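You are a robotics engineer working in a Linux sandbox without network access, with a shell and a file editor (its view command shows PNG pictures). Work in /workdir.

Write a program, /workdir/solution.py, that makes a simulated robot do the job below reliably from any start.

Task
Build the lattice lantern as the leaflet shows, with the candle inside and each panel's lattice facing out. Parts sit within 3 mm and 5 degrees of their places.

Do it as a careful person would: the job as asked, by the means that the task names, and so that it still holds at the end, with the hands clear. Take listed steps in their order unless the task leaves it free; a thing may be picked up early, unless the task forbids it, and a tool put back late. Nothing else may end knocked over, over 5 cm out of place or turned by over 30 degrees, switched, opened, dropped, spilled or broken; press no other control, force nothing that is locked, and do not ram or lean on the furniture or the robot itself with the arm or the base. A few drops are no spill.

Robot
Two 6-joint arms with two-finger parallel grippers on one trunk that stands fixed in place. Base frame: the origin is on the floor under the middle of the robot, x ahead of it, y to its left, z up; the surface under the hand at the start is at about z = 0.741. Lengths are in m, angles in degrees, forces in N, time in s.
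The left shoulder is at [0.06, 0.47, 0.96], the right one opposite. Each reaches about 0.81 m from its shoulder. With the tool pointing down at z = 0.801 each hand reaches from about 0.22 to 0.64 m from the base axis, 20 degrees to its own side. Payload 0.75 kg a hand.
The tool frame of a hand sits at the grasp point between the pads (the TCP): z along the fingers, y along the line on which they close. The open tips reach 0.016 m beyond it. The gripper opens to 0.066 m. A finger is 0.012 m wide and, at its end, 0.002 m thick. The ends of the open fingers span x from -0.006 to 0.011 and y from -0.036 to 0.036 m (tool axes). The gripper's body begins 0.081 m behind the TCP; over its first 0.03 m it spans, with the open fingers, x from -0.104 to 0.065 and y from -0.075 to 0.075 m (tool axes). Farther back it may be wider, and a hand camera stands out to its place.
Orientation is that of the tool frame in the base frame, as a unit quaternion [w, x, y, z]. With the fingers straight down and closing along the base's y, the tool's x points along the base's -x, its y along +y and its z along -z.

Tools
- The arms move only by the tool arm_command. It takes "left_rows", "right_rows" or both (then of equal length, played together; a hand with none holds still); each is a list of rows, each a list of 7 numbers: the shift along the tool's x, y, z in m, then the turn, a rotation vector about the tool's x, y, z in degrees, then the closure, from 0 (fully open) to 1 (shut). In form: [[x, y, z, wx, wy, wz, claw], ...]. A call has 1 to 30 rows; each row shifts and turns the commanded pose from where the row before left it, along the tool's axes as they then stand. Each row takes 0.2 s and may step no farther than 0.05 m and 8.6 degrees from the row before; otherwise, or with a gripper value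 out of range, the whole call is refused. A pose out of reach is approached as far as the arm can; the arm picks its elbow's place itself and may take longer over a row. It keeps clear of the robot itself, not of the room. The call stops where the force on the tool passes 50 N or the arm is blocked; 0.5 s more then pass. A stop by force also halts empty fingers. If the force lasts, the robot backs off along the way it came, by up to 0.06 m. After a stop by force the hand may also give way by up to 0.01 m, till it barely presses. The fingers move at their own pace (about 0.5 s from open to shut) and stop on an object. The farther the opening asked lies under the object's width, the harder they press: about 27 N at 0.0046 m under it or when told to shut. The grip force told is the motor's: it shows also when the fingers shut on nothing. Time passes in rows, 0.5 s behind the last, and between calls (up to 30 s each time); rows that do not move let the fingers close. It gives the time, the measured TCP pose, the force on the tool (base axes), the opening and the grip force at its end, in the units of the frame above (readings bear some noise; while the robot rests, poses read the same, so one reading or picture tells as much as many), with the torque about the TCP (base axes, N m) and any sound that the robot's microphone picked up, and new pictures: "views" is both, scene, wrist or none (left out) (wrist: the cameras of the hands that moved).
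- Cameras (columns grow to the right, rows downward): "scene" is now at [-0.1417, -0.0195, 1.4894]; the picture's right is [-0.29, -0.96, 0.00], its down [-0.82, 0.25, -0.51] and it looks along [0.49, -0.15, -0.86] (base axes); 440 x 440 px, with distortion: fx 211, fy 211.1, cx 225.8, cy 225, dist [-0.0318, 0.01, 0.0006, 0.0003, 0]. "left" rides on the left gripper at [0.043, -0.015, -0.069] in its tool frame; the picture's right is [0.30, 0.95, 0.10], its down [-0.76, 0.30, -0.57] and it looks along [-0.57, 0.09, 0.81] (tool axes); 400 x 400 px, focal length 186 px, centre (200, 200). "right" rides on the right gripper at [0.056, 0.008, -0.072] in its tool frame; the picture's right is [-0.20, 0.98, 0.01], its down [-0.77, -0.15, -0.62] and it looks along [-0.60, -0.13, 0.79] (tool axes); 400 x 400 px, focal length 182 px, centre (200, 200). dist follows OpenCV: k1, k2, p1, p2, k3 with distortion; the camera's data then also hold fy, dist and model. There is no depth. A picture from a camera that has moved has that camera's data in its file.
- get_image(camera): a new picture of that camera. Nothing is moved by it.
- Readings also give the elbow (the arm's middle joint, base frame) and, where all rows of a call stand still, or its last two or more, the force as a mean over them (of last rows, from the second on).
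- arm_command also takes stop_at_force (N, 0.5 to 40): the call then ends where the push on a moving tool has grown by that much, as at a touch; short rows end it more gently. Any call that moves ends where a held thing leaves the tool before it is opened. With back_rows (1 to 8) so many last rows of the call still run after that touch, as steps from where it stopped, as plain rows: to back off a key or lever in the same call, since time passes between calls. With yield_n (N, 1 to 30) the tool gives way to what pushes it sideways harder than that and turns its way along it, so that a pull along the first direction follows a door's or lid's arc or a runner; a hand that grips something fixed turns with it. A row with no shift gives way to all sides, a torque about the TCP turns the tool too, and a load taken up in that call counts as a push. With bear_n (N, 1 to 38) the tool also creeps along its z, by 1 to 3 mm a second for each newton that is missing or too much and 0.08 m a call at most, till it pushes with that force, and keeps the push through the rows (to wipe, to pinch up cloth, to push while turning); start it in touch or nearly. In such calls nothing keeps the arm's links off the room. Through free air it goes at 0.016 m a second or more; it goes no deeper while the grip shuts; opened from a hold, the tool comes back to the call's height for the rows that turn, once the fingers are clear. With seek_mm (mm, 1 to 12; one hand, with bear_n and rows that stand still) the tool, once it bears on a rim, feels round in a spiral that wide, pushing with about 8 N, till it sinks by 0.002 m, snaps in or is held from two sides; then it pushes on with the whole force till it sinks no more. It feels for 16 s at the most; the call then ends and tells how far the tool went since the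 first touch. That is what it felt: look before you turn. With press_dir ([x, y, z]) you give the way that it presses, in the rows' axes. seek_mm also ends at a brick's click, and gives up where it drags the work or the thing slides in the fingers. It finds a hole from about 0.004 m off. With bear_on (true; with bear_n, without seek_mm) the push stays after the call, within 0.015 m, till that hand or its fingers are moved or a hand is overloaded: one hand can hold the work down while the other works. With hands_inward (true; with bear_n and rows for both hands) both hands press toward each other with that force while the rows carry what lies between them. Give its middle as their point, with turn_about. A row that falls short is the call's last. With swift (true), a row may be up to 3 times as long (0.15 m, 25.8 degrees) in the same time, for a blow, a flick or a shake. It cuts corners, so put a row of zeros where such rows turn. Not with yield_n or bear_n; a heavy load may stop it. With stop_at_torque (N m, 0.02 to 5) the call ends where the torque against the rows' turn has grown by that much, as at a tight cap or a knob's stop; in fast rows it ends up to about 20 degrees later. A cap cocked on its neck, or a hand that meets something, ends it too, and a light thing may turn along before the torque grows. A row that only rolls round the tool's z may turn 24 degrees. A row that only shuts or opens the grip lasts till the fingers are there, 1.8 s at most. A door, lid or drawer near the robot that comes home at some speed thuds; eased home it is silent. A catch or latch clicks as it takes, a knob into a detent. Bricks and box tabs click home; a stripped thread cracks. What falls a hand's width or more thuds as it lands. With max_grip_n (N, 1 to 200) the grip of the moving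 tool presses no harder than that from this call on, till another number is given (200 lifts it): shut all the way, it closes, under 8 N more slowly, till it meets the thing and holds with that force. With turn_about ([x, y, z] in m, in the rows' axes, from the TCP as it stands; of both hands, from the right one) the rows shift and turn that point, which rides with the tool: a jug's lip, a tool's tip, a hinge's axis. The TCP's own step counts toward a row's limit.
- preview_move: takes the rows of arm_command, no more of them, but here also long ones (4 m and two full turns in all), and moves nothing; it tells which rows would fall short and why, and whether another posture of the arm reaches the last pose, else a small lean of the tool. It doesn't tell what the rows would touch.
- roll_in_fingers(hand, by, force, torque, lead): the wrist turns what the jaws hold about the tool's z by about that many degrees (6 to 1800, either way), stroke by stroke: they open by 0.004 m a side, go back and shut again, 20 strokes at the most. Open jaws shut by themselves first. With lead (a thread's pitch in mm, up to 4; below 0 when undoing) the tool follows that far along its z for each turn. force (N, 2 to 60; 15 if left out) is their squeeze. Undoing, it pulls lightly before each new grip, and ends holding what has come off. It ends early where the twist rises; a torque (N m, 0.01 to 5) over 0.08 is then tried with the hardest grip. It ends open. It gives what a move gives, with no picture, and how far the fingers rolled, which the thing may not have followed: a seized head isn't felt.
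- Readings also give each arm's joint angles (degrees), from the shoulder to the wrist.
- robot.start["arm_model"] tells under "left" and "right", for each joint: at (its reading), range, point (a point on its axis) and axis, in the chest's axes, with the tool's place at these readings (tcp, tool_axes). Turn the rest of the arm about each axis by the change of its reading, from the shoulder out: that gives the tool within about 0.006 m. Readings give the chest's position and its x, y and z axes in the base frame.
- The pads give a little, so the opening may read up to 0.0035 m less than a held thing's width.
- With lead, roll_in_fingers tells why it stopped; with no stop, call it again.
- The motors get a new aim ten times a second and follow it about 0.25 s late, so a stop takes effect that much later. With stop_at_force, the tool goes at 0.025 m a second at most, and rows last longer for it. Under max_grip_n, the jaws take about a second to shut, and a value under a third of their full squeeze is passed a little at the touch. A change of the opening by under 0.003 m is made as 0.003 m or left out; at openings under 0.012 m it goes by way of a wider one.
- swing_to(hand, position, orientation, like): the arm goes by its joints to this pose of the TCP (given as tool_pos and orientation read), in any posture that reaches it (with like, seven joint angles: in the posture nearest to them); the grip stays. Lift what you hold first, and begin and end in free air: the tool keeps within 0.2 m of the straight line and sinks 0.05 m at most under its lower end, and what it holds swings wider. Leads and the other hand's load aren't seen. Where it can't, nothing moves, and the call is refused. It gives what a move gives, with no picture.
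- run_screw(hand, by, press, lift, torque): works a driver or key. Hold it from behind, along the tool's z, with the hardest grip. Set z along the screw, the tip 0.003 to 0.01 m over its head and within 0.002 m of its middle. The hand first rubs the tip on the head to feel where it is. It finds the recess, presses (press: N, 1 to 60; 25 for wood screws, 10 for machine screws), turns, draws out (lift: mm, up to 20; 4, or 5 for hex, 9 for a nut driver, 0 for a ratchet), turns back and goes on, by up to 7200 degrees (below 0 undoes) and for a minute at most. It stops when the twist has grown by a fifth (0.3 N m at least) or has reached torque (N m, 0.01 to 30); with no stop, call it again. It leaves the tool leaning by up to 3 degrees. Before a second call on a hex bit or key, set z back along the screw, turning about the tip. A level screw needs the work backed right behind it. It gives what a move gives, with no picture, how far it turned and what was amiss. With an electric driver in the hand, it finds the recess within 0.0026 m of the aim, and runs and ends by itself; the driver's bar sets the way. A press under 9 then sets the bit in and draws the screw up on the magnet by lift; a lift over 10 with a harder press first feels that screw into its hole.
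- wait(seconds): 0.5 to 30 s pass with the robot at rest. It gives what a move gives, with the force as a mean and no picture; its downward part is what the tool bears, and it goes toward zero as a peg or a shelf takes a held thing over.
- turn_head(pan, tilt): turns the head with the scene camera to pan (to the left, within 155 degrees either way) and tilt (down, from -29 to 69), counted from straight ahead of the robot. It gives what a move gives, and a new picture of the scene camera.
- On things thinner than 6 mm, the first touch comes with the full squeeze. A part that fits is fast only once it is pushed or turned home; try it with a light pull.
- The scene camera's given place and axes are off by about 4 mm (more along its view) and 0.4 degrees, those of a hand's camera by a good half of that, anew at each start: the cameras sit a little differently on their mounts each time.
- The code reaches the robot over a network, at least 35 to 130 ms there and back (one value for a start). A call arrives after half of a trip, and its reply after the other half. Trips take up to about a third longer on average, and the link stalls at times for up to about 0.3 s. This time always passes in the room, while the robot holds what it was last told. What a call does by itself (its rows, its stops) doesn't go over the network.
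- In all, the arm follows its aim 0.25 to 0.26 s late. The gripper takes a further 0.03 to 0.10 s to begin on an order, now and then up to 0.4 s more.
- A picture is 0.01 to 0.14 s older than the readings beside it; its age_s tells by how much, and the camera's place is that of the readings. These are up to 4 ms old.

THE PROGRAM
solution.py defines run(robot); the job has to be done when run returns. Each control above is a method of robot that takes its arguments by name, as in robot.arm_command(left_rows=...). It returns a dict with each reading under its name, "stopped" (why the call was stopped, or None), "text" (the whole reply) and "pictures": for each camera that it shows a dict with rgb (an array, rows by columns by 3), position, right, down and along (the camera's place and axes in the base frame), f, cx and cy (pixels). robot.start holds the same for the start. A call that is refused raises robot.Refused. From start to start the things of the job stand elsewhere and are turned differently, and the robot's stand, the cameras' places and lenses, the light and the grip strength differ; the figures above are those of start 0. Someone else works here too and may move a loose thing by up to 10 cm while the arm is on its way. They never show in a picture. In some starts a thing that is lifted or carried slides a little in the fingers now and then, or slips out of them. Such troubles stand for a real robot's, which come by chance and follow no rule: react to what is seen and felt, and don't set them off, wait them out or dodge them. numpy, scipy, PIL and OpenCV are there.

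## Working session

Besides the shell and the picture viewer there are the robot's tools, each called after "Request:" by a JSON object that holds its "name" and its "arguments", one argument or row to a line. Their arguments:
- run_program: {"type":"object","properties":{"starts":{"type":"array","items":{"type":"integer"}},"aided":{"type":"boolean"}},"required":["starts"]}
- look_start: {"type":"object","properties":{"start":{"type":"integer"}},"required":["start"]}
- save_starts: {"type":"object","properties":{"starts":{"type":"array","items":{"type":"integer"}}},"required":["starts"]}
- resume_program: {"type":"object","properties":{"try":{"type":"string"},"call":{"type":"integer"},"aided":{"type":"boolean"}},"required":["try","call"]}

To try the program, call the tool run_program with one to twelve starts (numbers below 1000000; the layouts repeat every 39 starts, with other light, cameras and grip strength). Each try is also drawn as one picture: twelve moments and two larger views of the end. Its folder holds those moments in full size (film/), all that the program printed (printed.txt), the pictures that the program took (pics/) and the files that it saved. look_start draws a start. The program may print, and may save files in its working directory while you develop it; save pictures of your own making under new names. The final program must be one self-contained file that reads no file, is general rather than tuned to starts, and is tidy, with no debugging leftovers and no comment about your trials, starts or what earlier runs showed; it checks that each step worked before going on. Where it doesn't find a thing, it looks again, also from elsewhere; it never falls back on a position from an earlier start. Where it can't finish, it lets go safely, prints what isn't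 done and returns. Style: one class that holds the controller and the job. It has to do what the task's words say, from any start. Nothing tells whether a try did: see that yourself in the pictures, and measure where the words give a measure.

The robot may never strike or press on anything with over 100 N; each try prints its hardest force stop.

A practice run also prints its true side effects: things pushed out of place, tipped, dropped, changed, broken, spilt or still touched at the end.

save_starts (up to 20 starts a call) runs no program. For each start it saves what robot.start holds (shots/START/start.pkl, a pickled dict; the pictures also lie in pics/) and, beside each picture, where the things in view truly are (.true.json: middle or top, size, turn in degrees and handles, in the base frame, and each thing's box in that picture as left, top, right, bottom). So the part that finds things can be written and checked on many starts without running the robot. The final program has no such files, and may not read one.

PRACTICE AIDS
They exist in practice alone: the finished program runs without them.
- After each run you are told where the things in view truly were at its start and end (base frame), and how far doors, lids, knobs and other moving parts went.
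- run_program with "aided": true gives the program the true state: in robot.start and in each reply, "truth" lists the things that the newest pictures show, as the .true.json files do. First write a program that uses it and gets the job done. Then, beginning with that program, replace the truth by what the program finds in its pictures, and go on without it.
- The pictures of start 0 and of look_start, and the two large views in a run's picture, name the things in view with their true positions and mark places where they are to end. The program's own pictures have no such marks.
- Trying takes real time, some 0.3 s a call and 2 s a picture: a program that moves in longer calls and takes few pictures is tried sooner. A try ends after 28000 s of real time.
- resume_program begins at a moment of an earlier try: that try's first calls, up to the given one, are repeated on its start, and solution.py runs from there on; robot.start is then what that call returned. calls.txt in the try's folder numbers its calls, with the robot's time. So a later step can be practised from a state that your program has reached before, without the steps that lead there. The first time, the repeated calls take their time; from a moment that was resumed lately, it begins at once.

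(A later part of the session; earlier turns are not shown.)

```bash
cd /workdir; cat src/c_move.py
```

```text
    # ------------------------------------------------------------------------ moving

    def follow(self, arm, path, pace=0.03):
        """Moves on from the last aim through joint readings, taking up each joint's dead band where it turns back."""
        commands = [arm.aim + SAG + arm.slack]
        for joints in path:
            change = joints - arm.aim
            arm.slack = np.where(abs(change) > 0.015 * DEG, np.sign(change) * FRICTION, arm.slack)
            for command in (arm.aim + SAG + arm.slack, joints + SAG + arm.slack):
                tools = links(np.linspace(commands[-1], command, 9))[-1]
                steps = between(tools[:-1], tools[1:]).reshape(8, 2, 3)
                count = int(np.ceil(8 * (length(steps) / [pace, 7 * DEG]).max() - 1e-6))
                commands.extend(np.linspace(commands[-1], command, count + 1)[1:])
            arm.aim = joints
        tools = links(np.array(commands + 3 * commands[-1:]))[-1]
        self.send(arm, between(tools[:-1], tools[1:]))

    def send(self, arm, steps):
        rows = np.column_stack([steps[:, :3], steps[:, 3:] / DEG, np.full(len(steps), arm.closure)]).tolist()
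        for first in range(0, len(rows), 30):
            reply = self.robot.arm_command(**{f"{arm.name}_rows": rows[first:first + 30]})
            self.read(reply)
            if reply["stopped"]:
                arm.aim, arm.slack = arm.joints, -SAG
                raise RuntimeError(f"the {arm.name} arm was stopped: {reply['stopped']}")

    def set_opening(self, arm, opening):
        closure = float(np.clip(1 - opening / FULL_OPENING, 0, 1))
        if closure != arm.closure:
            arm.closure = closure
            self.send(arm, np.zeros((5, 6)))

    def glide(self, arm, tools, pace=0.012, catch_up=0.75):
        """Moves the tool in straight lines through these poses, making up this share of what it has lagged.

        Without catching up, the push stays bounded while the tool touches something.
        """
        arm.aim = arm.aim + catch_up * (arm.joints - arm.aim)
        last, path = self.tool(arm, arm.aim), []
        for tool in np.reshape(tools, (-1, 4, 4)):
            step = between(last, tool)
            shares = np.linspace(0, 1, int(length(step[:3]) / pace) + 2)[1:, None]
            path.extend(self.solve(arm, last @ twist(shares * step)))
            last = tool
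        if abs(np.diff([arm.joints] + path, axis=0)).max() > 40 * DEG:
            raise RuntimeError(f"the {arm.name} arm cannot follow a straight line here")
        self.follow(arm, np.clip(path, LOWEST - 4 * DEG, HIGHEST + 3 * DEG), pace * 1.5)

    def settle(self, arm, tool, point, tolerance):
        """Corrects the tool's pose till a point of the room that rides with it is within the tolerance."""
        riding = apply(inverse(tool), point[None])
        for attempt in range(12):
            self.glide(arm, tool)
            if length((apply(self.tool(arm), riding)[0] - point) * [1, 1, 0.7]) < tolerance * 1.1 ** attempt:
                return True
        return False

    def obstacles(self, arm=None, skip=()):
        """Boxes that an arm must keep clear of: the resting parts, the trunk and the other arm."""
        boxes = [(self.pose(part), bounds) for part in self.located() for bounds in self.hulls(part)
                 if part not in skip and (not part.arm or arm and part.arm is not arm)]
        if arm:
            boxes += self.arm_boxes(self.other(arm), self.other(arm).joints)
        return boxes + [(shift(), TRUNK)]

    def arm_boxes(self, arm, joints):
        frames, span = arm.stand @ links(joints + arm.offsets), arm.opening / MM
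        hand = HAND_BOXES + [box(60, 58 + span, -81, -20), box(38, 38 + span, -20, 16)]
        return [(frames[-1], bounds) for bounds in hand] + [(frames[3], box(380, 90, -45, 45, x=150))]

    @staticmethod
    def on_map(values, points):
        """Values of a map of the table top under these points."""
        cells = (points[..., 1::-1] - [GRID_Y[0], GRID_X[0]]) / CELL
        return lookup(values, cells.clip(0, np.array(GRID[::-1]) - 1))

    def room_gaps(self, centres, radii):
        """Least distance of each set of balls from the table and the foreign things on it."""
        low, tall = np.moveaxis(self.on_map(self.room.distances, centres), -1, 0)
        height = centres[..., Z] - self.table
        low, tall = np.maximum(low, height - 0.08), np.maximum(tall + 0.25 * height, height - 0.31)
        return (np.minimum(height, np.minimum(low, tall)) - radii).min(-1)

    def clearance(self, arm, joints, hand, obstacles, load=None):
        """Least distance of the forearm, the hand and its load from everything, for each posture."""
        frames = [arm.stand @ frame for frame in links(joints + arm.offsets)]
        centres, radii = hand
        if load:
            carried = apply(load.local, np.vstack([box_points(bounds, 0.025) for bounds in self.hulls(load)]))
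            centres, radii = np.vstack([centres, carried]), np.r_[radii, np.zeros(len(carried))]
        forearm = np.linspace(0.1, FOREARM, 5)[:, None] * [1, 0, 0]
        centres = np.concatenate([apply(frames[-1], centres), apply(frames[3], forearm)], -2)
        radii = np.r_[radii, np.full(len(forearm), 0.045)]
        return np.minimum(gaps(centres, radii, obstacles), self.room_gaps(centres, radii))

    def travel(self, arm, goal):
        """Brings the arm to a posture by the shortest of some ways that keeps clear of everything."""
        start, home, up = arm.joints, self.parked(arm), np.array([0, -DEG, 0, 0, 0, 0])
        if abs(goal - start).max() < 0.5 * DEG:
            return
        ways = [[]] + [[start + up * a, goal + up * b] for a, b in itertools.product((2, 8, 16, 28), repeat=2)]
        ways += [[start + up * rise, home, goal + up * rise] for rise in (0, 10, 25)]
        ways += [[end + up * 12 + self.random.normal(0, 12 * DEG, 6) for end in (start, goal)] for _ in range(60)]
        hand, obstacles, best, worst = hand_balls(arm.opening), self.obstacles(arm), None, -np.inf
        for way in ways:
            corners = [start, *(np.clip(via, LOWEST, HIGHEST) for via in way), goal]
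            path = np.vstack([np.linspace(a, b, int(abs((b - a) * [3, 3, 2, 1, 1.5, 1]).max() / (5 * DEG)) + 2)
                              for a, b in zip(corners, corners[1:])])
            gap, tips = self.clearance(arm, path, hand, obstacles, arm.part), self.tool(arm, path)[:, :3, 3]
            needed = np.minimum(*(gap[end] - 3 * MM + 0.15 * length(tips - tips[end]) for end in (0, -1)))
            spare = (gap - needed.clip(None, 0.025)).min()
            if spare > worst:
                best, worst = corners[1:], spare
            if spare >= 0:
                break
        if worst < -0.012:
            raise RuntimeError(f"the {arm.name} arm finds no free way")
        arm.aim = arm.joints
        self.follow(arm, best)

    def parked(self, arm):
        return solve_links(shift(0.3, -0.05 * SIDE[arm.name], 0.12) @ DOWN)

    def park(self, arm):
        if abs(arm.joints - self.parked(arm)).max() > 4 * DEG:
            self.travel(arm, self.parked(arm))

    # ------------------------------------------------------------------------ looking

    def look(self, arm, leave=()):
        reply = self.robot.get_image(camera=arm.name)
        return self.observe(arm, reply["pictures"][arm.name], leave)

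    def aim_camera(self, arm, points, distance, earlier=(), postures=(), keep_out=()):
        """Brings a free hand's camera to where it sees these points well.

        It avoids the directions of earlier pictures, earlier postures, and extra boxes.
        """
        target = points.mean(0)
        headings, tilts, rolls, factors = combinations(np.arange(0, 360, 20) * DEG, np.array([15, 32, 48, 62, 76]) * DEG,
                                                       np.arange(0, 360, 45) * DEG, [1, 1.25, 1.6, 2.1, 2.8])
        eyes = shift(*target) @ turn(Z, headings) @ turn(Y, tilts) @ DOWN @ turn(Z, rolls) @ shift(z=-distance * factors)
        joints = self.solve(arm, eyes @ turn(Y, 17 * DEG) @ shift(*-arm.mount[:3, 3]))
        costs = 0.3 * strain(joints) + 4 * np.log(factors) + (tilts / DEG - 42) ** 2 / 900 + 0.1 * length(joints - arm.joints)
        for picture in earlier:
            toward = (target - picture.eye[:3, 3]) / length(target - picture.eye[:3, 3])
            costs += 3 * np.exp(-(length(eyes[:, :3, Z] - toward) / 0.7) ** 2)
        for posture in postures:
            costs += 3 * np.exp(-length((joints - posture) * [2, 2, 2, 1.5, 1.5, 0.7]) ** 2 / 2)
        order, obstacles, best = np.argsort(costs)[:np.isfinite(costs).sum()], self.obstacles(arm) + list(keep_out), []
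        for first in range(0, len(order), 250):
            batch = order[first:first + 250]
            best.extend(batch[self.clearance(arm, joints[batch], hand_balls(FULL_OPENING), obstacles) > 0.02])
            if len(best) > 120:
                break
        if not best:
            raise RuntimeError(f"the {arm.name} hand finds no place to look from")
        other = self.other(arm)
        starts, ends = np.tile(points, (len(best), 1)), np.repeat(eyes[best, :3, 3], len(points), 0)
        blocked = np.any([hidden(starts, ends, pose, boxes)
                          for pose, boxes in self.screens() + [(self.tool(other), hand_boxes(other.opening))]], 0)
        self.travel(arm, joints[best[np.argmin(costs[best] + 8 * blocked.reshape(len(best), -1).mean(1))]])
        self.set_opening(arm, FULL_OPENING)

    def outline(self, parts, most=60):
        """Some points of the room along the edges of these parts."""
        return thinned(np.vstack([self.edges_of(part, self.pose(part))[:, :3] for part in parts]), most)

    def nearest_arm(self, point):
        return min(self.arms, key=lambda arm: length(point - arm.shoulder[:3, 3]))

    def look_from_head(self):
        for arm in self.arms:
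            self.park(arm)
        return self.picture(self.head, self.robot.get_image(camera="scene")["pictures"]["scene"])

    def map_room(self, picture):
        """Maps the table top, the low foreign things on it and the leaflets that stand behind them."""
        colour, bare, known = self.segment(picture)
        bare = self.table_map(picture, bare) > 0.6
        known = cv2.dilate(self.table_map(picture, known), np.ones((5, 5))) > 0
        top = cv2.erode(hulls_of(bare, 2000), np.ones((5, 5)))
        foreign = ~bare & ~known
        tall = hulls_of(foreign & (self.table_map(picture, colour)[..., 1] > 0.25) & (GRID_X[:, None] > 0.57), 300)
        low = cv2.morphologyEx(foreign * top, cv2.MORPH_OPEN, np.ones((5, 5)))
        self.room = Record(distances=np.dstack([distance_from(low), distance_from(tall)]),
                           free=distance_from(1 - top * (1 - low) * (1 - tall)))

    # ------------------------------------------------------------------------ planning

    def jaws(self, kind):
        """Opening with which the fingers pass over this kind of part."""
        return min((HANDLING[kind].width * self.scale + HANDLING[kind].spare) * MM, FULL_OPENING)

    def mouth(self, kind):
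        """Height over its seat at which this kind of part first meets the lantern."""
        return HANDLING[kind].ledges[0] * MM * self.scale

    def lift(self, part):
        """How far a part is raised when it is picked."""
        return self.mouth(part.kind) + HOVER if part.parent is self.base else LIFT

    def grasps(self, part):
        """A part's grasps and their costs; of a held part, the nearest one gives way to the true one."""
        tools, costs = grasps(part.kind, self.scale)
        if part.arm:
            tools[nearest(inverse(part.local), tools)] = inverse(part.local)
        return tools, costs

    def access(self, part, poses, rise, obstacles=None, skew=0.0):
        """Cost, by pose, arm and grasp, of holding a part there, of raising it and of drawing the hand back."""
        tools, costs = self.grasps(part)
        hand = hand_balls(self.jaws(part.kind), FINE if rise else 0.03)
        tools, table = poses[:, None] @ tools, []
        if skew:
            tools, costs = skewed(tools, skew, self.jaws(part.kind)), costs + abs(skew) / (3 * DEG)
        for arm in self.arms:
            joints = self.solve(arm, np.array([tools, tools @ shift(z=-STAND_OFF), shift(z=rise) @ tools]))
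            cost = costs + strain(joints).max(0)
            cost[np.ptp(joints, axis=0).max(-1) > 90 * DEG] = np.inf
            for index, possible in enumerate(np.isfinite(cost)):
                if obstacles and possible.any():
                    gap = np.minimum(*(self.clearance(arm, stage[index, possible], hand, obstacles) for stage in joints[:2]))
                    cost[index, possible] += np.where(gap > MM, 2 * (1 - gap / (6 * MM)).clip(0), np.inf)
            table.append(cost)
        return np.stack(table, 1)

    def sharing(self, kind):
        """Cost, for each pair of grasps, of both hands holding the part at once."""
        if kind not in self.shared:
            tools, opening = grasps(kind, self.scale)[0], self.jaws(kind)
            centres, radii = hand_balls(opening)
            balls = apply(tools, centres)
            gap = np.array([[(length(first[:, None] - second) - radii - radii[:, None]).min() if apart else 0
                             for second, apart in zip(balls, length(balls.mean(1) - first.mean(0)) > 0.09)]
                            for first in balls])
            self.shared[kind] = np.where(gap > 0.022, 0.04 / gap.clip(0.01), np.inf)
        return self.shared[kind]

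    def passes(self, part):
        """Cost, for each pair of a left and a right grasp, of handing a part over, and the best pose for it."""
        others = self.obstacles(skip=[part])
        in_air = 0.3 * self.access(part, MEETINGS, 0, others)
        in_air[gaps(apply(MEETINGS, box_points(self.hulls(part)[-1], 0.02)), np.zeros(1), others) < 0.02] = np.inf
        pairs = in_air[:, 0, :, None] + in_air[:, 1, None, :]
        return pairs.min(0) + self.sharing(part.kind) + PASSING, pairs.argmin(0)

    def routes(self, part, seats):
        """Cheapest way to bring a part to each seat, passing it between the hands as needed.

        A route has a cost, the pose on the base, the skew of the first grasp, and legs: an arm, a grasp,
        and the pose in the air at which that arm takes the part over (None for the first).
        """
        tools, rise, others = self.grasps(part)[0], self.mouth(part.kind) + HOVER, self.obstacles(skip=[part])
        if part.arm:
            held = np.full((1, 2, len(tools)), np.inf)
            held[0, self.arms.index(part.arm), nearest(inverse(part.local), tools)] = 0
        else:
            held = 0.5 * np.vstack([self.access(part, self.pose(part)[None], self.lift(part), others, skew)
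                                    for skew in SKEWS[:1 if part.parent else None]])
        stages, givers, routes = [held.min(0)], [], []
        for seat in seats:
            goals = self.pose(self.base) @ seat
            at_goals = self.access(part, goals, rise, others)
            if part.kind == "panel":
                at_goals = np.minimum(at_goals, self.access(part, goals @ shift(z=SLIDE), rise - SLIDE, others) + 3)
            if part.kind != "candle" and not givers and (stages[0] + at_goals).min() > held.min() + at_goals.min() + PASSING:
                pairs, meetings = self.passes(part)
                for _ in range(5):
                    totals = np.array([stages[-1][1] + pairs, stages[-1][0] + pairs.T])
                    stages.append(totals.min(-1))
                    givers.append(totals.argmin(-1))
            totals = np.array(stages)[:, None] + at_goals
            stage, goal, hand, grasp = np.unravel_index(totals.argmin(), totals.shape)
            legs = []
            for giver in givers[:stage][::-1]:
                given = giver[hand, grasp]
                legs.append((self.arms[hand], tools[grasp], MEETINGS[meetings[(given, grasp) if hand else (grasp, given)]]))
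                hand, grasp = 1 - hand, given
            legs.append((self.arms[hand], tools[grasp], None))
            routes.append(Record(part=part, cost=totals.min(), seat=seat[goal], legs=legs[::-1],
                                 skew=SKEWS[held[:, hand, grasp].argmin()]))
        return routes

    def next_route(self, parts):
        """Pairs like parts with the free seats at the least cost, and gives the hardest of these routes."""
        seats = self.seats(parts[0].kind)
        routes = [self.routes(part, seats) for part in parts]
        costs = np.array([[route.cost for route in row] for row in routes]).clip(0, 100)
        costs[costs.min(1) == 100] += 3 * costs.min(0)
        chosen = [routes[row][column] for row, column in zip(*linear_sum_assignment(costs))]
        return max((route for route in chosen if route.cost < 100), key=lambda route: route.cost, default=None)

    def seats(self, kind):
        """The free seats for this kind of part: for each, the poses on the base that fill it."""
        if kind == "candle":
            seats = (shift(z=17) @ turn(Z, np.arange(12) * 30 * DEG))[None]
        elif kind == "post":
            seats = QUARTERS[:, None] @ shift(-PITCH, -PITCH, 10)
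        elif kind == "panel":
            seats = QUARTERS[:, None] @ shift(0, PITCH, 22)
        elif kind == "rail":
            seats = QUARTERS[:, None] @ shift(0, PITCH, 132) @ QUARTERS[::2]
        else:
            seats = QUARTERS[:2, None] @ shift(z=136) @ QUARTERS[::2]
        seats[..., :3, 3] *= MM * self.scale
        for part in self.parts:
            if part.fitted and part.kind == kind:
                seats = seats[length(seats[:, 0, :3, 3] - part.local[:3, 3]) > 0.02]
            if part.fitted and part.kind == "rail" and kind in ("rail", "handle"):
                seats = seats[(abs(seats[:, 0, :3, X] @ part.local[:3, X]) > 0.7) == (kind == "rail")]
        return seats

    def margin(self, part, poses):
        """Distance of a part, at poses on the table, from other things and from the table's edge."""
        points = apply(poses, box_points(self.hulls(part)[0], 0.03))
        return np.minimum(gaps(points, np.zeros(1), self.obstacles(skip=self.family(part))),
                          self.on_map(self.room.free, points).min(-1) + 0.01)

    def effort(self, stand, poses):
        """How hard the hands would find the base's seats, or the rack's panels, with it at each pose."""
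        if stand is self.base:
            work = [(self.all_of(kind)[-1], seat[0], self.mouth(kind) + HOVER)
                    for kind in ("candle", "post", "panel") for seat in self.seats(kind)]
        else:
            work = [(part, part.local, LIFT) for part in self.family(stand)[1:]]
        total = 0
        for part, local, rise in work:
            far = [arm is not self.nearest_arm(self.middle(part)) for arm in self.arms]
            passing = np.multiply(far, 30 if part.kind == "candle" else PASSING)
            costs = self.access(part, poses @ local, rise).min(-1)
            total += (costs + 0.2 * costs ** 2 + passing).min(-1).clip(0, 40)
        return total

    def better_place(self, stand):
        """A free place to which the base or the rack can slide, and where work is much easier: arm, grasp, pose."""
        reach, swing = (0.2, 45 * DEG) if stand is self.base else (0.036, 23 * DEG)
        steps, pose = np.linspace(-reach, reach, 21 if stand is self.base else 7), self.pose(stand)
        x, y, yaws = combinations(steps, steps, np.linspace(-swing, swing, 7))
        places = (shift(x, y, self.table) @ stand.home @ turn(Z, yaws))[np.hypot(x, y) < 1.06 * reach]
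        least = min(self.margin(stand, pose[None])[0] - MM, 0.012)
        for share in np.linspace(1, 0.1, 10):
            places = places[self.margin(stand, pose @ twist(share * between(pose, places))) > least]
            if not len(places):
                return None
        places = thinned(places[np.argsort(length(places[:, :2, 3] - HANDY_PLACE))[:350]], 120)
        moves = between(pose, places)
        gains = (self.effort(stand, pose[None]) - self.effort(stand, places) - 20 * length(moves[:, :3])
                 - length(moves[:, 3:]) - 100 * (0.04 - self.margin(stand, places)))
        others = self.obstacles(skip=[stand])
        for index in np.argsort(-gains)[:min(20, (gains > WORTH_SLIDING).sum())]:
            costs = self.access(stand, pose @ twist(np.linspace(0, moves[index], 4)), FINE, others).sum(0)
            if costs.min() < 30:
                hand, grasp = np.unravel_index(costs.argmin(), costs.shape)
                return self.arms[hand], self.grasps(stand)[0][grasp], places[index]
        return None

    def list_parts(self):
        self.base = self.new_part("base")
        rack, holder = self.new_part("rack"), self.new_part("holder")
        for slot in RACK_SLOTS:
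            self.new_part("panel", rack, shift(0, slot * MM, 10 * MM), PLAY["rack"])
        for x, y in CORNERS:
            self.new_part("post", holder, shift(35 * x * MM, 35 * y * MM, 16 * MM), PLAY["holder"])
        for kind in ("candle", "rail", "rail", "handle"):
            self.new_part(kind)
```

```bash
cd /workdir; cat src/d_job.py; cat dev/wrap.py; cat dev/fake.py; cat dev/ed.py
```

```text
    # ------------------------------------------------------------------------ finding the parts

    def adopt(self, picture, part):
        """Takes a lost part's place from a picture, if it shows there."""
        score, local, growth = self.detect(picture, part)
        if score > 0.08:
            part.local, part.misses = local, 0
            self.doubt(part.states, ON_TABLE * [10, 10, 0, 0, 0, 4], afresh=True)
            if self.covariance[1, 1] > 0.025 ** 2:
                self.correct(np.eye(len(self.covariance))[1] * growth)
                self.covariance[1, 1] = 0.02 ** 2
        return score > 0.08

    def find(self, part):
        """Searches the table for a part: with the head first, then with the hands."""
        part.local = part.parent = None
        if self.adopt(self.look_from_head(), part):
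            return
        for y, x in itertools.product((0.12, -0.12, 0.36, -0.4), (0.55, 0.3)):
            target = np.array([x, y, self.table])
            arm = self.nearest_arm(target)
            self.park(self.other(arm))
            self.aim_camera(arm, target[None], 0.3, keep_out=[(shift(z=self.table), box(2000, 2000, 0, 170))])
            if self.adopt(self.look(arm), part):
                return
        raise RuntimeError(f"{part.name} is nowhere to be seen")

    def survey(self):
        """Finds the parts and calibrates both arms on them."""
        for arm in self.arms:
            home = arm.shoulder @ links(self.parked(arm))[-1]
            self.read(self.robot.swing_to(hand=arm.name, position=home[:3, 3].tolist(), orientation=[0, 0, 1, 0]))
        picture = self.look_from_head()
        roots = [part for part in self.parts if not part.parent and self.adopt(picture, part)]
        self.map_room(picture)
        for part in self.parts[:3]:
            if part not in roots:
                self.find(part)
        for arm in self.arms:
            near = sorted(roots, key=lambda part: length(self.middle(part) - arm.shoulder[:3, 3]))[:4]
            postures = []
            for part in [self.base, *near, self.base, *near[1:]]:
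                self.aim_camera(arm, self.outline(self.family(part), 25), 0.26, postures=postures,
                                keep_out=[(shift(z=self.table), box(2000, 2000, 0, 165))])
                self.look(arm)
                postures.append(arm.joints)
            self.park(arm)

    def inspect(self, parts):
        """Measures resting parts of one family anew, from several sides; seeks them if they were moved."""
        root = parts[0].parent or parts[0]
        for _ in range(3):
            if root.local is None or root.misses >= 2:
                self.find(root)
            arm = self.nearest_arm(self.middle(root))
            self.park(self.other(arm))
            pictures = []
            for _ in range(2):
                self.aim_camera(arm, self.outline(parts), 0.17, pictures)
                pictures.append(self.look(arm, self.family(root)))
            if self.refit(root, pictures, self.on_table(root, 4)) > CONVINCING:
                self.track(pictures[-1], root)
                if not root.misses:
                    break
            root.misses = 2
        else:
            raise RuntimeError(f"{root.name} cannot be made out")
        for _ in range(6):
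            for part in parts:
                if not self.is_read(part):
                    part.facing = np.zeros(2)
                    if not part.parent or self.refit(part, pictures, PLAY[root.kind]) > CONVINCING:
                        for picture in pictures:
                            self.read_faces(picture, part)
            unread = [part for part in parts if not self.is_read(part)]
            if not unread:
                return
            self.aim_camera(arm, self.outline(unread[:1]), 0.17, pictures)
            pictures.append(self.look(arm, unread))
        if len(unread) == len(parts):
            raise RuntimeError(f"it cannot be told which way {unread[0].name} faces")

    @staticmethod
    def on_table(part, amount):
        """Covariance, in a part's own axes, of its sliding on the table by about so many millimetres."""
        moves = np.kron(np.eye(2), part.local[:3, :3].T) * ON_TABLE * amount
        return moves @ moves.T

    # ------------------------------------------------------------------------ handling

    def close_on(self, arm, part, grasp):
        """Advances the open hand over a part and shuts it; tells whether the part is between the fingers."""
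        pinch = (self.pose(part) @ grasp @ PINCH)[:3, 3]
        self.settle(arm, self.pose(part) @ grasp @ shift(z=-0.025), pinch, 1.5 * MM)
        self.glide(arm, self.pose(part) @ grasp @ shift(z=-0.005))
        self.settle(arm, self.pose(part) @ grasp, pinch, 0.7 * MM)
        self.set_opening(arm, 0)
        return self.holds(arm, part)

    def holds(self, arm, part):
        return abs(arm.opening + MM - HANDLING[part.kind].width * MM * self.scale) < 3 * MM

    def attach(self, arm, part, grasp):
        part.arm, part.parent, part.local, part.fitted, arm.part = arm, None, inverse(grasp), False, part
        self.doubt(part.states, spread(1.5, 1.5), afresh=True)

    def let_go(self, arm, kind):
        """Opens the fingers a little and draws the hand back along them."""
        arm.part = None
        self.set_opening(arm, self.jaws(kind))
        self.glide(arm, self.tool(arm) @ shift(z=-STAND_OFF), from_aim=True)

    def check_hold(self, arm):
        """Raises, and marks the part as lost, if it has left the fingers."""
        part = arm.part
        if not self.holds(arm, part):
            arm.part = part.arm = part.local = None
            part.facing = np.zeros(2)
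            raise RuntimeError(f"{part.name} has slipped out of the fingers")

    def pick(self, arm, part, grasp):
        root = part.parent or part
        self.park(self.other(arm))
        self.set_opening(arm, max(self.jaws(part.kind), 0.04))
        self.travel(arm, self.solve(arm, self.pose(part) @ grasp @ shift(z=-STAND_OFF)))
        self.doubt(root.states, ON_TABLE)
        part.misses = root.misses = 0
        self.look(arm)
        if part.misses:
            raise RuntimeError(f"{part.name} is not where it was")
        self.set_opening(arm, self.jaws(part.kind))
        if not self.close_on(arm, part, grasp):
            self.let_go(arm, part.kind)
            raise RuntimeError(f"the fingers have missed {part.name}")
        lift = HANDLING[part.kind].rise * MM * self.scale + HOVER if part.parent is self.base else LIFT
        self.attach(arm, part, grasp)
        self.glide(arm, shift(z=lift) @ self.tool(arm))
        self.doubt(root.states, ON_TABLE)
        self.check_hold(arm)

    def measure_held(self, part, slip):
        """Measures, with both hands' cameras, how a part sits in the fingers and what is around it."""
        self.check_hold(part.arm)
        pictures = [self.look(arm, self.family(part)) for arm in (self.other(part.arm), part.arm)]
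        moves = adjoint(inverse(part.local) @ PINCH) * spread((slip, 0.6, slip), (1, slip, 1))
        score = self.refit(part, pictures, moves @ moves.T)
        for picture in pictures:
            self.track(picture, part)
        return score > CONVINCING

    def hand_over(self, part, taker, grasp, meeting):
        giver = part.arm
        self.travel(giver, self.solve(giver, meeting @ inverse(part.local)))
        self.aim_camera(taker, self.outline([part]), 0.17)
        self.measure_held(part, 3)
        self.set_opening(taker, self.jaws(part.kind))
        self.travel(taker, self.solve(taker, self.pose(part) @ grasp @ shift(z=-STAND_OFF)))
        if not self.close_on(taker, part, grasp):
            self.let_go(taker, part.kind)
            raise RuntimeError(f"the {taker.name} hand has missed {part.name}")
        self.attach(taker, part, grasp)
        self.let_go(giver, part.kind)
        self.park(giver)
        self.check_hold(taker)

    def insert(self, part, seat):
        """Lowers a held part into its seat on the base, feeling for the way in if it lands on the rim."""
        arm, helper = part.arm, self.other(part.arm)
        mouth = HANDLING[part.kind].rise * MM * self.scale

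        def place(height):
            return self.pose(self.base) @ seat @ shift(z=height)

        def error():
            return between(place(0), self.pose(part))

        self.travel(arm, self.solve(arm, place(mouth + HOVER) @ inverse(part.local)))
        swept = self.solve(arm, place(np.linspace(0, mouth, 3)) @ inverse(part.local))
        rim = box_points(self.hulls(part)[0] * [1, 1, 0], 0.02)
        self.aim_camera(helper, thinned(np.vstack(apply(place(mouth + np.array([MM, HOVER - 4 * MM])), rim)), 40),
                        0.11 + 0.4 * np.ptp(rim[:, X]),
                        keep_out=[item for joints in swept for item in self.arm_boxes(arm, joints)])
        self.doubt(self.base.states, ON_TABLE)
        self.measure_held(part, 3)
        for attempt in range(4):
            self.settle(arm, place(mouth + 6 * MM) @ inverse(part.local), place(mouth)[:3, 3], 0.8 * MM)
            self.measure_held(part, 2)
            for gap in (3.5, 2):
                self.settle(arm, place(mouth + gap * MM) @ inverse(part.local), place(mouth)[:3, 3], 0.4 * MM)
            if all(self.pass_ledge(part, place, ledge * MM * self.scale) for ledge in HANDLING[part.kind].ledges):
                break
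            self.glide(arm, place(mouth + 12 * MM) @ inverse(part.local), from_aim=True)
            self.doubt(self.base.states, ON_TABLE)
        else:
            raise RuntimeError(f"{part.name} does not go into its seat")
        self.glide(arm, place(-2 * MM) @ inverse(part.local), 0.004, from_aim=True)
        part.arm, part.parent, part.local, part.fitted = None, self.base, seat.copy(), True
        self.doubt(part.states, PLAY["base"], afresh=True)
        self.doubt(self.base.states, ON_TABLE)
        self.let_go(arm, part.kind)
        pictures = [self.look(camera, [part]) for camera in (helper, arm)]
        self.refit(part, pictures, PLAY["base"])
        for picture in pictures:
            self.track(picture, part)
        self.park(helper)
        return between(seat, part.local)

    def pass_ledge(self, part, place, ledge):
        """Lowers a part past a height at which it can catch, circling lightly if it does."""
        arm, angles = part.arm, np.linspace(0, 4 * np.pi, 17)

        def height():
            return between(place(0), self.pose(part))[Z]

        if height() > ledge + 5 * MM:
            self.glide(arm, place(ledge + 2 * MM) @ inverse(part.local), 0.006)
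        self.glide(arm, place(ledge - 4.5 * MM) @ inverse(part.local), 0.002, from_aim=True)
        for radius, push in ((1.2, 5), (2.2, 6), (3.5, 7)):
            if height() < ledge - 2.5 * MM:
                break
            circle = (shift(radius * MM * np.cos(angles), radius * MM * np.sin(angles))
                      @ turn(Z, radius * 0.6 * DEG * np.sin(1.5 * angles)))
            self.glide(arm, place(ledge - push * MM) @ np.vstack([circle, [np.eye(4)]]) @ inverse(part.local),
                       from_aim=True)
        return height() < ledge - 2.5 * MM

    # ------------------------------------------------------------------------ the job

    def fit_next(self, kind):
        """Fits one part of this kind; of posts and panels, the seat that is hardest to reach comes first."""
        parts = [part for part in self.all_of(kind) if not part.fitted]
        parts = [part for part in parts if part.arm] or [part for part in parts if part.parent is parts[0].parent]
        if not parts[0].parent:
            parts = parts[:1]
        if not parts[0].arm:
            self.inspect(parts)
        seats, rise = self.seats(kind), HANDLING[kind].rise * MM * self.scale + HOVER
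        if kind in FACES:
            seats = seats[[np.argmax([self.access(parts[0], self.pose(self.base) @ seat, rise).min() for seat in seats])]]
        seats = np.vstack(seats)
        route, part = min(((self.route(part, self.pose(self.base) @ seats), part) for part in parts if self.is_read(part)),
                          key=lambda pair: pair[0].cost)
        if np.isinf(route.cost):
            raise RuntimeError(f"no {kind} can be brought to its seat")
        for arm, grasp, meeting in route.legs:
            if meeting is not None:
                self.hand_over(part, arm, grasp, meeting)
            elif not part.arm:
                self.pick(arm, part, grasp)
        self.insert(part, seats[route.goal])

    def build(self):
        if not self.parts:
            self.list_parts()
            self.survey()
        for kind in ("candle", "post", "panel", "rail", "handle"):
            troubles = 0
            while not all(part.fitted for part in self.all_of(kind)):
                try:
                    self.fit_next(kind)
                except RuntimeError as trouble:
                    print(trouble)
                    troubles += 1
                    if troubles > 1:
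                        return
        for arm in self.arms:
            self.park(arm)


def run(robot):
    LanternBuilder(robot).build()
import os; os.environ['OMP_NUM_THREADS']=os.environ['OPENBLAS_NUM_THREADS']='1'
import pickle,time,traceback,shutil,glob
from lantern import *
from guard import watchdog
cv2.setNumThreads(1)
np.set_printoptions(precision=1,suppress=True,linewidth=200)
U=1/spread(1,1)
class Proxy:
    def __init__(s,r): s.r=r; s.start=r.start; s.Refused=r.Refused; s.n=0; s.f=open('calls.pkl','wb'); s.log=open('log.txt','w',buffering=1); s.last=r.start
    def __getattr__(s,k):
        def f(**kw):
            r=getattr(s.r,k)(**kw); s.n+=1; s.last=r
            pickle.dump((s.n,k,kw,{**r,'pictures':{c:{a:b for a,b in p.items() if a!='rgb'} for c,p in r['pictures'].items()}}),s.f); s.f.flush()
            if r.get('stopped') or any(w in r['text'] for w in('out of reach','short','sound','thud','click','itself')):
                s.say('   !!',k,r.get('stopped'),[l[:200] for l in r['text'].split('\n') if not l.startswith(('left_','right_','chest','head','clock'))])
            return r
        return f
    def say(s,*a): print(s.n,*a,file=s.log)
def state(b): return {k:v for k,v in b.__dict__.items() if k not in('robot','cur')}
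class Dev(LanternBuilder):
    cur=None
    def say(s,*a): s.robot.say(*a)
    def dump(s,name,full=False): pickle.dump({k:v for k,v in state(s).items() if full or k not in('room','shared')},open(f'st/{name}.pkl','wb'))
    def observe(s,arm,shot,leave=()):
        s.dump('%03d'%s.robot.n); p=super().observe(arm,shot,leave); m=[f'{q.name}:{q.misses}' for q in s.parts if q.misses and q.name in s.__dict__.setdefault('miss',[])]; s.miss=[]
        if m: s.say('   missed',arm.name,*m)
        return p
    def track(s,pic,p):
        m=p.misses; r=super().track(pic,p)
        if p.misses>m: s.__dict__.setdefault('miss',[]).append(p.name)
        return r
    def fit_next(s,k):
        s.dump('step%03d'%s.robot.n,True); s.say('=== step',k,'t=%.0f cpu=%.0f'%(s.robot.last.get('clock',0),time.process_time()),'s=%.4f z=%.4f'%(s.scale,s.table)); return super().fit_next(k)
    def detect(s,pic,p,*a):
        r=super().detect(pic,p,*a); s.say('  detect',p.name,pic.camera.name,'%.2f'%r[0],None if r[1] is None else r[1][:2,3]*1000); return r
    def refit(s,p,pics,d):
        a=p.local; r=super().refit(p,pics,d); s.say('  refit',p.name,'%.2f'%r,between(a,p.local)*U); return r
    def pick(s,arm,p,g,*a): s.say(' pick',p.name,arm.name,'tilt %.0f'%np.degrees(np.arccos(-g[2,2])),(g@PINCH)[:3,3]*1000); return super().pick(arm,p,g,*a)
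    def hand_over(s,p,arm,g,m): s.say(' pass',p.name,arm.name,'tilt %.0f'%np.degrees(np.arccos(-g[2,2])),(g@PINCH)[:3,3]*1000); return super().hand_over(p,arm,g,m)
    def close_on(s,arm,p,g):
        r=super().close_on(arm,p,g); s.say('  closed',r,'w=%.1f'%(arm.opening*1000),between(s.pose(p)@g,s.tool(arm))*U); return r
    def insert(s,p,seat):
        s.say(' insert',p.name,p.arm.name,seat[:3,3]*1000); s.cur=(p,seat)
        try: r=super().insert(p,seat); s.say(' placed',p.name,between(seat,p.local)*U); return r
        finally: s.cur=None
    def glide(s,arm,t,pace=.012,from_aim=False):
        super().glide(arm,t,pace,from_aim)
        if s.cur and s.cur[0].arm is arm:
            p,seat=s.cur; G=s.pose(s.base)@seat; s.say('      g' if not from_aim else '      G','aim %.1f'%(between(G,s.tool(arm,arm.aim)@p.local)[2]*1000),between(G,s.pose(p))*U)
def run(robot,B=Dev,limit=3000,resume=None):
    watchdog(limit); os.makedirs('st',exist_ok=True); shutil.copy('/workdir/dev/lantern.py','lantern_used.txt'); px=Proxy(robot)
    if robot.start['clock']>1:
        b=B.__new__(B); b.__dict__.update(pickle.load(open(resume,'rb'))); b.robot=px; px.n=int(resume.split('step')[-1][:-4])
    else: b=B(px)
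    import lantern; lantern.print=lambda *a:(px.say('PRINT',*a),print(px.n,*a,flush=True))
    try: b.build()
    except Exception: px.say(traceback.format_exc()); print(traceback.format_exc()[-600:])
    b.dump('end',True); px.say('END fitted',sum(p.fitted for p in b.parts),'cpu %.0f'%time.process_time()); print('fitted',sum(p.fitted for p in b.parts))
# kinematic stand-in, only to catch coding errors
from u9 import *
import wrap
class Fake:
    Refused=ValueError
    def __init__(s,st,b): s.start=st; s.b=b; s.q={a.name:b.parked(a) for a in b.arms}; s.c={h:q+SAG for h,q in s.q.items()}; s.w={h:.066 for h in SIDE}; s.kind='post'; s.n=0
    def reply(s):
        r={'stopped':None,'text':'','pictures':{},'clock':0}; s.n+=1
        for h,q in s.q.items():
            T=shift(.06,.47*SIDE[h],.96)@links(q)[-1]; m=-SIDE[h]
            r.update({h+'_tool_pos':T[:3,3],h+'_orientation':np.roll(Rotation.from_matrix(T[:3,:3]).as_quat(),1),h+'_width':s.w[h],h+'_joint angles':np.insert(q*[m,1,1,m,1,m]/DEG,2,0)})
        return r
    def arm_command(s,**k):
        (h,rows),=k.items(); h=h[:-5]
        for r in np.array(rows):
            assert length(r[:3])<.05 and length(r[3:6])<8.6,r
            s.c[h]=solve_links(links(s.c[h])[-1]@twist(np.r_[r[:3],r[3:6]*DEG])); s.q[h]=s.q[h].clip(s.c[h]-SAG-FRICTION,s.c[h]-SAG+FRICTION)
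        s.w[h]=.066*(1-r[6]) or HANDLING[s.kind].width*MM*s.b.scale-MM
        return s.reply()
class Blind(wrap.Dev):
    def dump(s,*a): pass
    def look(s,arm,leave=()): return Record(eye=s.eye(arm),camera=arm)
    def track(s,*a): return True
    def refit(s,*a): return 1
    def read_faces(s,*a): pass
    def close_on(s,arm,p,g): s.robot.r.kind=p.kind; return super().close_on(arm,p,g)
if __name__=='__main__':
    os.makedirs('/tmp/f',exist_ok=True); os.chdir('/tmp/f'); b=world(int(sys.argv[1]),Blind); b.robot=wrap.Proxy(Fake(b.robot.start,b)); b.build(); print(b.robot.n,time.process_time())
import glob
def sub(old,new):
    hits=[f for f in sorted(glob.glob('/workdir/src/[a-z]_*.py')) if old in open(f).read()]
    assert len(hits)==1 and open(hits[0]).read().count(old)==1,(hits,old[:80])
    s=open(hits[0]).read(); open(hits[0],'w').write(s.replace(old,new)); build()
def redef(new):
    """Replace the def(s) of the same name and indentation."""
    import re
    new=new.strip('\n')+'\n'; ind=re.match(' *',new).group(); name=re.search(r'def (\w+)\(',new).group(1)
    pat=re.compile(r'^%sdef %s\(.*\n(?:(?:%s .*)?\n)*'%(ind,name,ind),re.M)
    for f in sorted(glob.glob('/workdir/src/[a-z]_*.py')):
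        s=open(f).read(); m=pat.search(s)
        if m:
            tail=len(m.group())-len(m.group().rstrip('\n'))
            open(f,'w').write(s[:m.start()]+new+'\n'*(tail-1)+s[m.end():]); return build()
    raise KeyError(name)
def undef(name,ind='    '):
    redef(ind+'def %s(): XX'%name); sub(ind+'def %s(): XX\n\n'%name+('' if ind else '\n'),'')
def build(): open('/workdir/dev/lantern.py','w').write(''.join(open(f).read() for f in sorted(glob.glob('/workdir/src/[a-z]_*.py'))))
```

```bash
cd /workdir; cat dev/u9.py dev/dry.sh dev/rl.py dev/w1.py dev/guard.py dev/draw.py dev/top.py; ls; ls runs 2>/dev/null | tail -20; cat start0/pics/*.true.json 2>/dev/null | head -c 2500
```

```text
from u4 import *
np.set_printoptions(precision=1,suppress=True,linewidth=200)
def world(s,B=LanternBuilder):
    st=load(s); b=B(Record(start=st)); b.list_parts(); pic=b.picture(b.head,st['pictures']['scene']); T=layout(s)
    g=lambda k:[x for x in T if x['name']==NAME[k]]
    b.correct(np.eye(len(b.covariance))[1]*(g('rack')[0]['size'][1]/.22-1)); b.table=g('rack')[0]['foot_top_z'][0]; b.covariance[1,1]=0
    for p in b.parts:
        if not p.parent:
            i=int(p.name[-1])-1
            if i<len(g(p.kind)): x=g(p.kind)[i]; p.local=shift(*x['centre'][:2])@turn(Z,x['yaw']*DEG)
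            else:
                sc,l,_=b.detect(pic,p); p.local=l if sc>.08 else None
    for p in b.parts:
        if p.parent:
            x=min(g(p.kind),key=lambda x:length(b.middle(p)-x['centre'])); P=b.pose(p); a=x['yaw']*DEG-np.arctan2(P[1,0],P[0,0])
            p.local=p.local@turn(Z,a+np.pi*(p.kind=='panel')); p.facing[:]=1; p.sightings=1
    for p in b.parts: p.home=p.local
    b.room=Record(distances=np.ones(GRID+(2,),np.float32),free=np.float32(np.minimum(GRID_X-.2,.68-GRID_X)[:,None]*np.ones(GRID)))
    for a in b.arms: a.joints=b.parked(a)
    return b
def tilt(g): return np.degrees(np.arccos(-g[2,2]))
def dry(b):
    out=[]
    def slide(p):
        m=b.better_place(p)
        if m: out.append('[%s%s%d %.0f %.0f %.0f]'%(p.kind[0].upper(),m[0].name[0],round(tilt(m[1])/12),*(m[2]-b.pose(p))[:2,3]*100,between(b.pose(p),m[2])[5]/DEG)); p.local=shift(z=-b.table)@m[2]
    slide(b.base); slide(b.base)
    for kind in('candle','post','panel','rail','handle'):
        for _ in b.all_of(kind):
            parts=[p for p in b.located() if p.kind==kind and not p.fitted]
            if not parts: continue
            if kind=='panel': slide(b.parts[1])
            r=b.next_route(parts if kind in FACES else parts[:1])
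            if not r: out.append('XXX'); p=parts[0]; p.local=b.seats(kind)[0,0]
            else: out.append(''.join('%s%d'%(a.name[0],round(tilt(g)/12)) for a,g,_ in r.legs)+('s%d'%round(r.skew/DEG) if r.skew else '')); p=r.part; p.local=r.seat
            p.parent=b.base; p.fitted=True
        out.append('|')
    return out
if __name__=='__main__':
  sh={}
  for s in range(int(sys.argv[1]),39,2):
    b=world(s); b.shared=sh; t=time.time(); P=b.pose(b.base); print('%2d %.2f %5.2f %2.0f'%(s,*P[:2,3],np.degrees(np.arctan2(P[1,0],P[0,0]))%90),*dry(b),'%.0fs'%(time.time()-t),flush=True)
export OMP_NUM_THREADS=1 OPENBLAS_NUM_THREADS=1
(python u9.py 0 > /tmp/a0 & python u9.py 1 > /tmp/a1; wait); cat /tmp/a0 /tmp/a1 | sort -n
from wrap import *
from util import save,grid
from PIL import Image
def calls(run):
    f=open(f'/workdir/runs/{run}/calls.pkl','rb'); L=[]
    while True:
        try: L.append(pickle.load(f))
        except Exception: return L
def st(run,n,B=LanternBuilder):
    b=B.__new__(B); b.__dict__.update(pickle.load(open(f'/workdir/runs/{run}/st/{n if isinstance(n,str) else "%03d"%n}.pkl','rb'))); return b
def plot(series,xr,yr,w=500,h=330,title=''):
    im=np.full((h,w,3),255,np.uint8); f=lambda x,y:(int((x-xr[0])/(xr[1]-xr[0])*w),int(h-(y-yr[0])/(yr[1]-yr[0])*h))
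    for r,ax in((xr,0),(yr,1)):
        s=10**np.floor(np.log10((r[1]-r[0])/3)); s*=2 if (r[1]-r[0])/s>12 else 1
        for v in np.arange(np.ceil(r[0]/s),r[1]/s)*s:
            a,b=(f(v,yr[0]),f(v,yr[1])) if ax==0 else (f(xr[0],v),f(xr[1],v)); cv2.line(im,a,b,(150,)*3 if abs(v)<1e-9 else (225,)*3); cv2.putText(im,'%g'%round(v,4),(a[0]+1,a[1]-2),0,.35,(0,0,0))
    for (x,y),c in zip(series,[(220,0,0),(0,0,220),(0,150,0),(200,130,0)]):
        for p in zip(x,y): cv2.circle(im,f(*np.clip(p,-1e4,1e4)),1,c,-1)
    cv2.putText(im,title,(40,14),0,.5,(0,0,0)); return im
from rl import *
def series(run):
    L=calls(run); b=st(run,'end'); out={h:[] for h in SIDE}; T={a.name:links(b.parked(a))[-1] for a in b.arms}
    for n,k,kw,r in L:
        if k=='get_image': continue
        q0={a.name:a.joints for a in b.arms}; b.read(r)
        for a in b.arms:
            if a.name+'_rows' in kw:
                C=[solve_links(T[a.name])]
                for x in np.array(kw[a.name+'_rows']): T[a.name]=T[a.name]@twist(np.r_[x[:3],x[3:6]*DEG]); C.append(solve_links(T[a.name]))
                out[a.name].append(Record(n=n,q0=q0[a.name],q=a.joints,C=np.array(C),rows=np.array(kw[a.name+'_rows']),T=T[a.name],r=r))
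    return out
if __name__=='__main__':
    S=series('010_start3')['left']; x=np.arange(len(S)); E=np.array([s.C[-1]-s.q for s in S])/DEG
    save('a',grid([plot([(x,E[:,j])],(0,150),(-6,4),750,280,'q%d'%(j+1)) for j in range(6)],2))
    np.set_printoptions(precision=2)
    for s in S:
        if 123<=s.n<=141: print(s.n,len(s.rows),(s.C[-1]-s.C[0])/DEG,(s.q-s.q0)/DEG,s.r['left_force'])
import threading, os
def watchdog(sec,fn=None):
    def die():
        try:
            print('WATCHDOG',flush=True)
            if fn: fn()
        finally: os._exit(1)
    t=threading.Timer(sec,die); t.daemon=True; t.start(); return t
from lantern import *
def draw(b,pic,k=3,parts=None,raw=False):
    im=cv2.resize(pic.rgb.clip(0,255).astype(np.uint8),None,fx=k,fy=k,interpolation=cv2.INTER_CUBIC)
    if raw: return im
    sc=b.screens(pic.camera)
    for p in parts or b.located():
        e=b.visible_edges(pic,[p],sc)
        for u in trace(pic,inverse(b.eye(pic.camera))@b.pose(p),e)[0]:
            x,y=((u+.5)*k-.5).round().astype(int); im[y:y+1+(k>3),x:x+1+(k>3)]=(255,0,255) if p.misses else (0,255,255)
    return im
def crop(b,pic,point,half,k=3,**kw):
    u=project(pic,apply(inverse(b.eye(pic.camera)),np.array([point])))[0].clip(half,pic.rgb.shape[0]-half).astype(int)*k
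    return draw(b,pic,k,**kw)[u[1]-half*k:u[1]+half*k,u[0]-half*k:u[0]+half*k]
from u9 import *
from util import save,grid
def top(b,title='',k=520):
    im=np.full((int(.62*k),int(.96*k),3),255,np.uint8); f=lambda P:np.c_[(.48-P[:,1])*k,(.77-P[:,0])*k].astype(np.int32)
    if b.room is not None and b.room.free.min()<1:
        yy,xx=np.mgrid[:im.shape[0],:im.shape[1]]; c=np.dstack([(.48-xx/k-GRID_Y[0])/CELL,(.77-yy/k-GRID_X[0])/CELL]); im[lookup(b.room.free,c)<0]=215; im[lookup(b.room.distances,c)[...,1]<0]=(170,170,255)
    for x in np.arange(.2,.8,.1): cv2.line(im,*map(tuple,f(np.array([[x,-1],[x,1]])).tolist()),(235,)*3); cv2.putText(im,'%.1f'%x,(2,int((.77-x)*k)),0,.35,(0,0,0))
    cv2.line(im,*map(tuple,f(np.array([[0,0],[1,0]])).tolist()),(235,)*3)
    C=dict(base=(200,0,0),rack=(0,0,200),holder=(0,150,0))
    for p in b.located():
        cv2.polylines(im,[cv2.convexHull(f(apply(b.pose(p),box_points(b.hulls(p)[0],1))))],True,C.get(p.kind,(0,0,0)))
    cv2.putText(im,title,(40,14),0,.5,(0,0,0)); cv2.rectangle(im,(0,0),(im.shape[1]-1,im.shape[0]-1),(0,0,0)); return im
def roomed(s,B=LanternBuilder):
    b=world(s,B); st=load(s); q=[a.joints for a in b.arms]; b.read(st); b.map_room(b.picture(b.head,st['pictures']['scene']))
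    for a,j in zip(b.arms,q): a.joints=j
    return b
if __name__=='__main__': save('a',grid([top(world(int(s)),s) for s in sys.argv[1:]],3))
dev
pics
runs
shots
solution.py
src
src_v1
start0
v
002_start1
004_start0
005_start0
005_start1
006_start3
006_start6
006_start8
007_start6
007_start8
008_start6
009_start6
010_start3
010_start33
010_start6
011_start3
012_start3
013_start3
```

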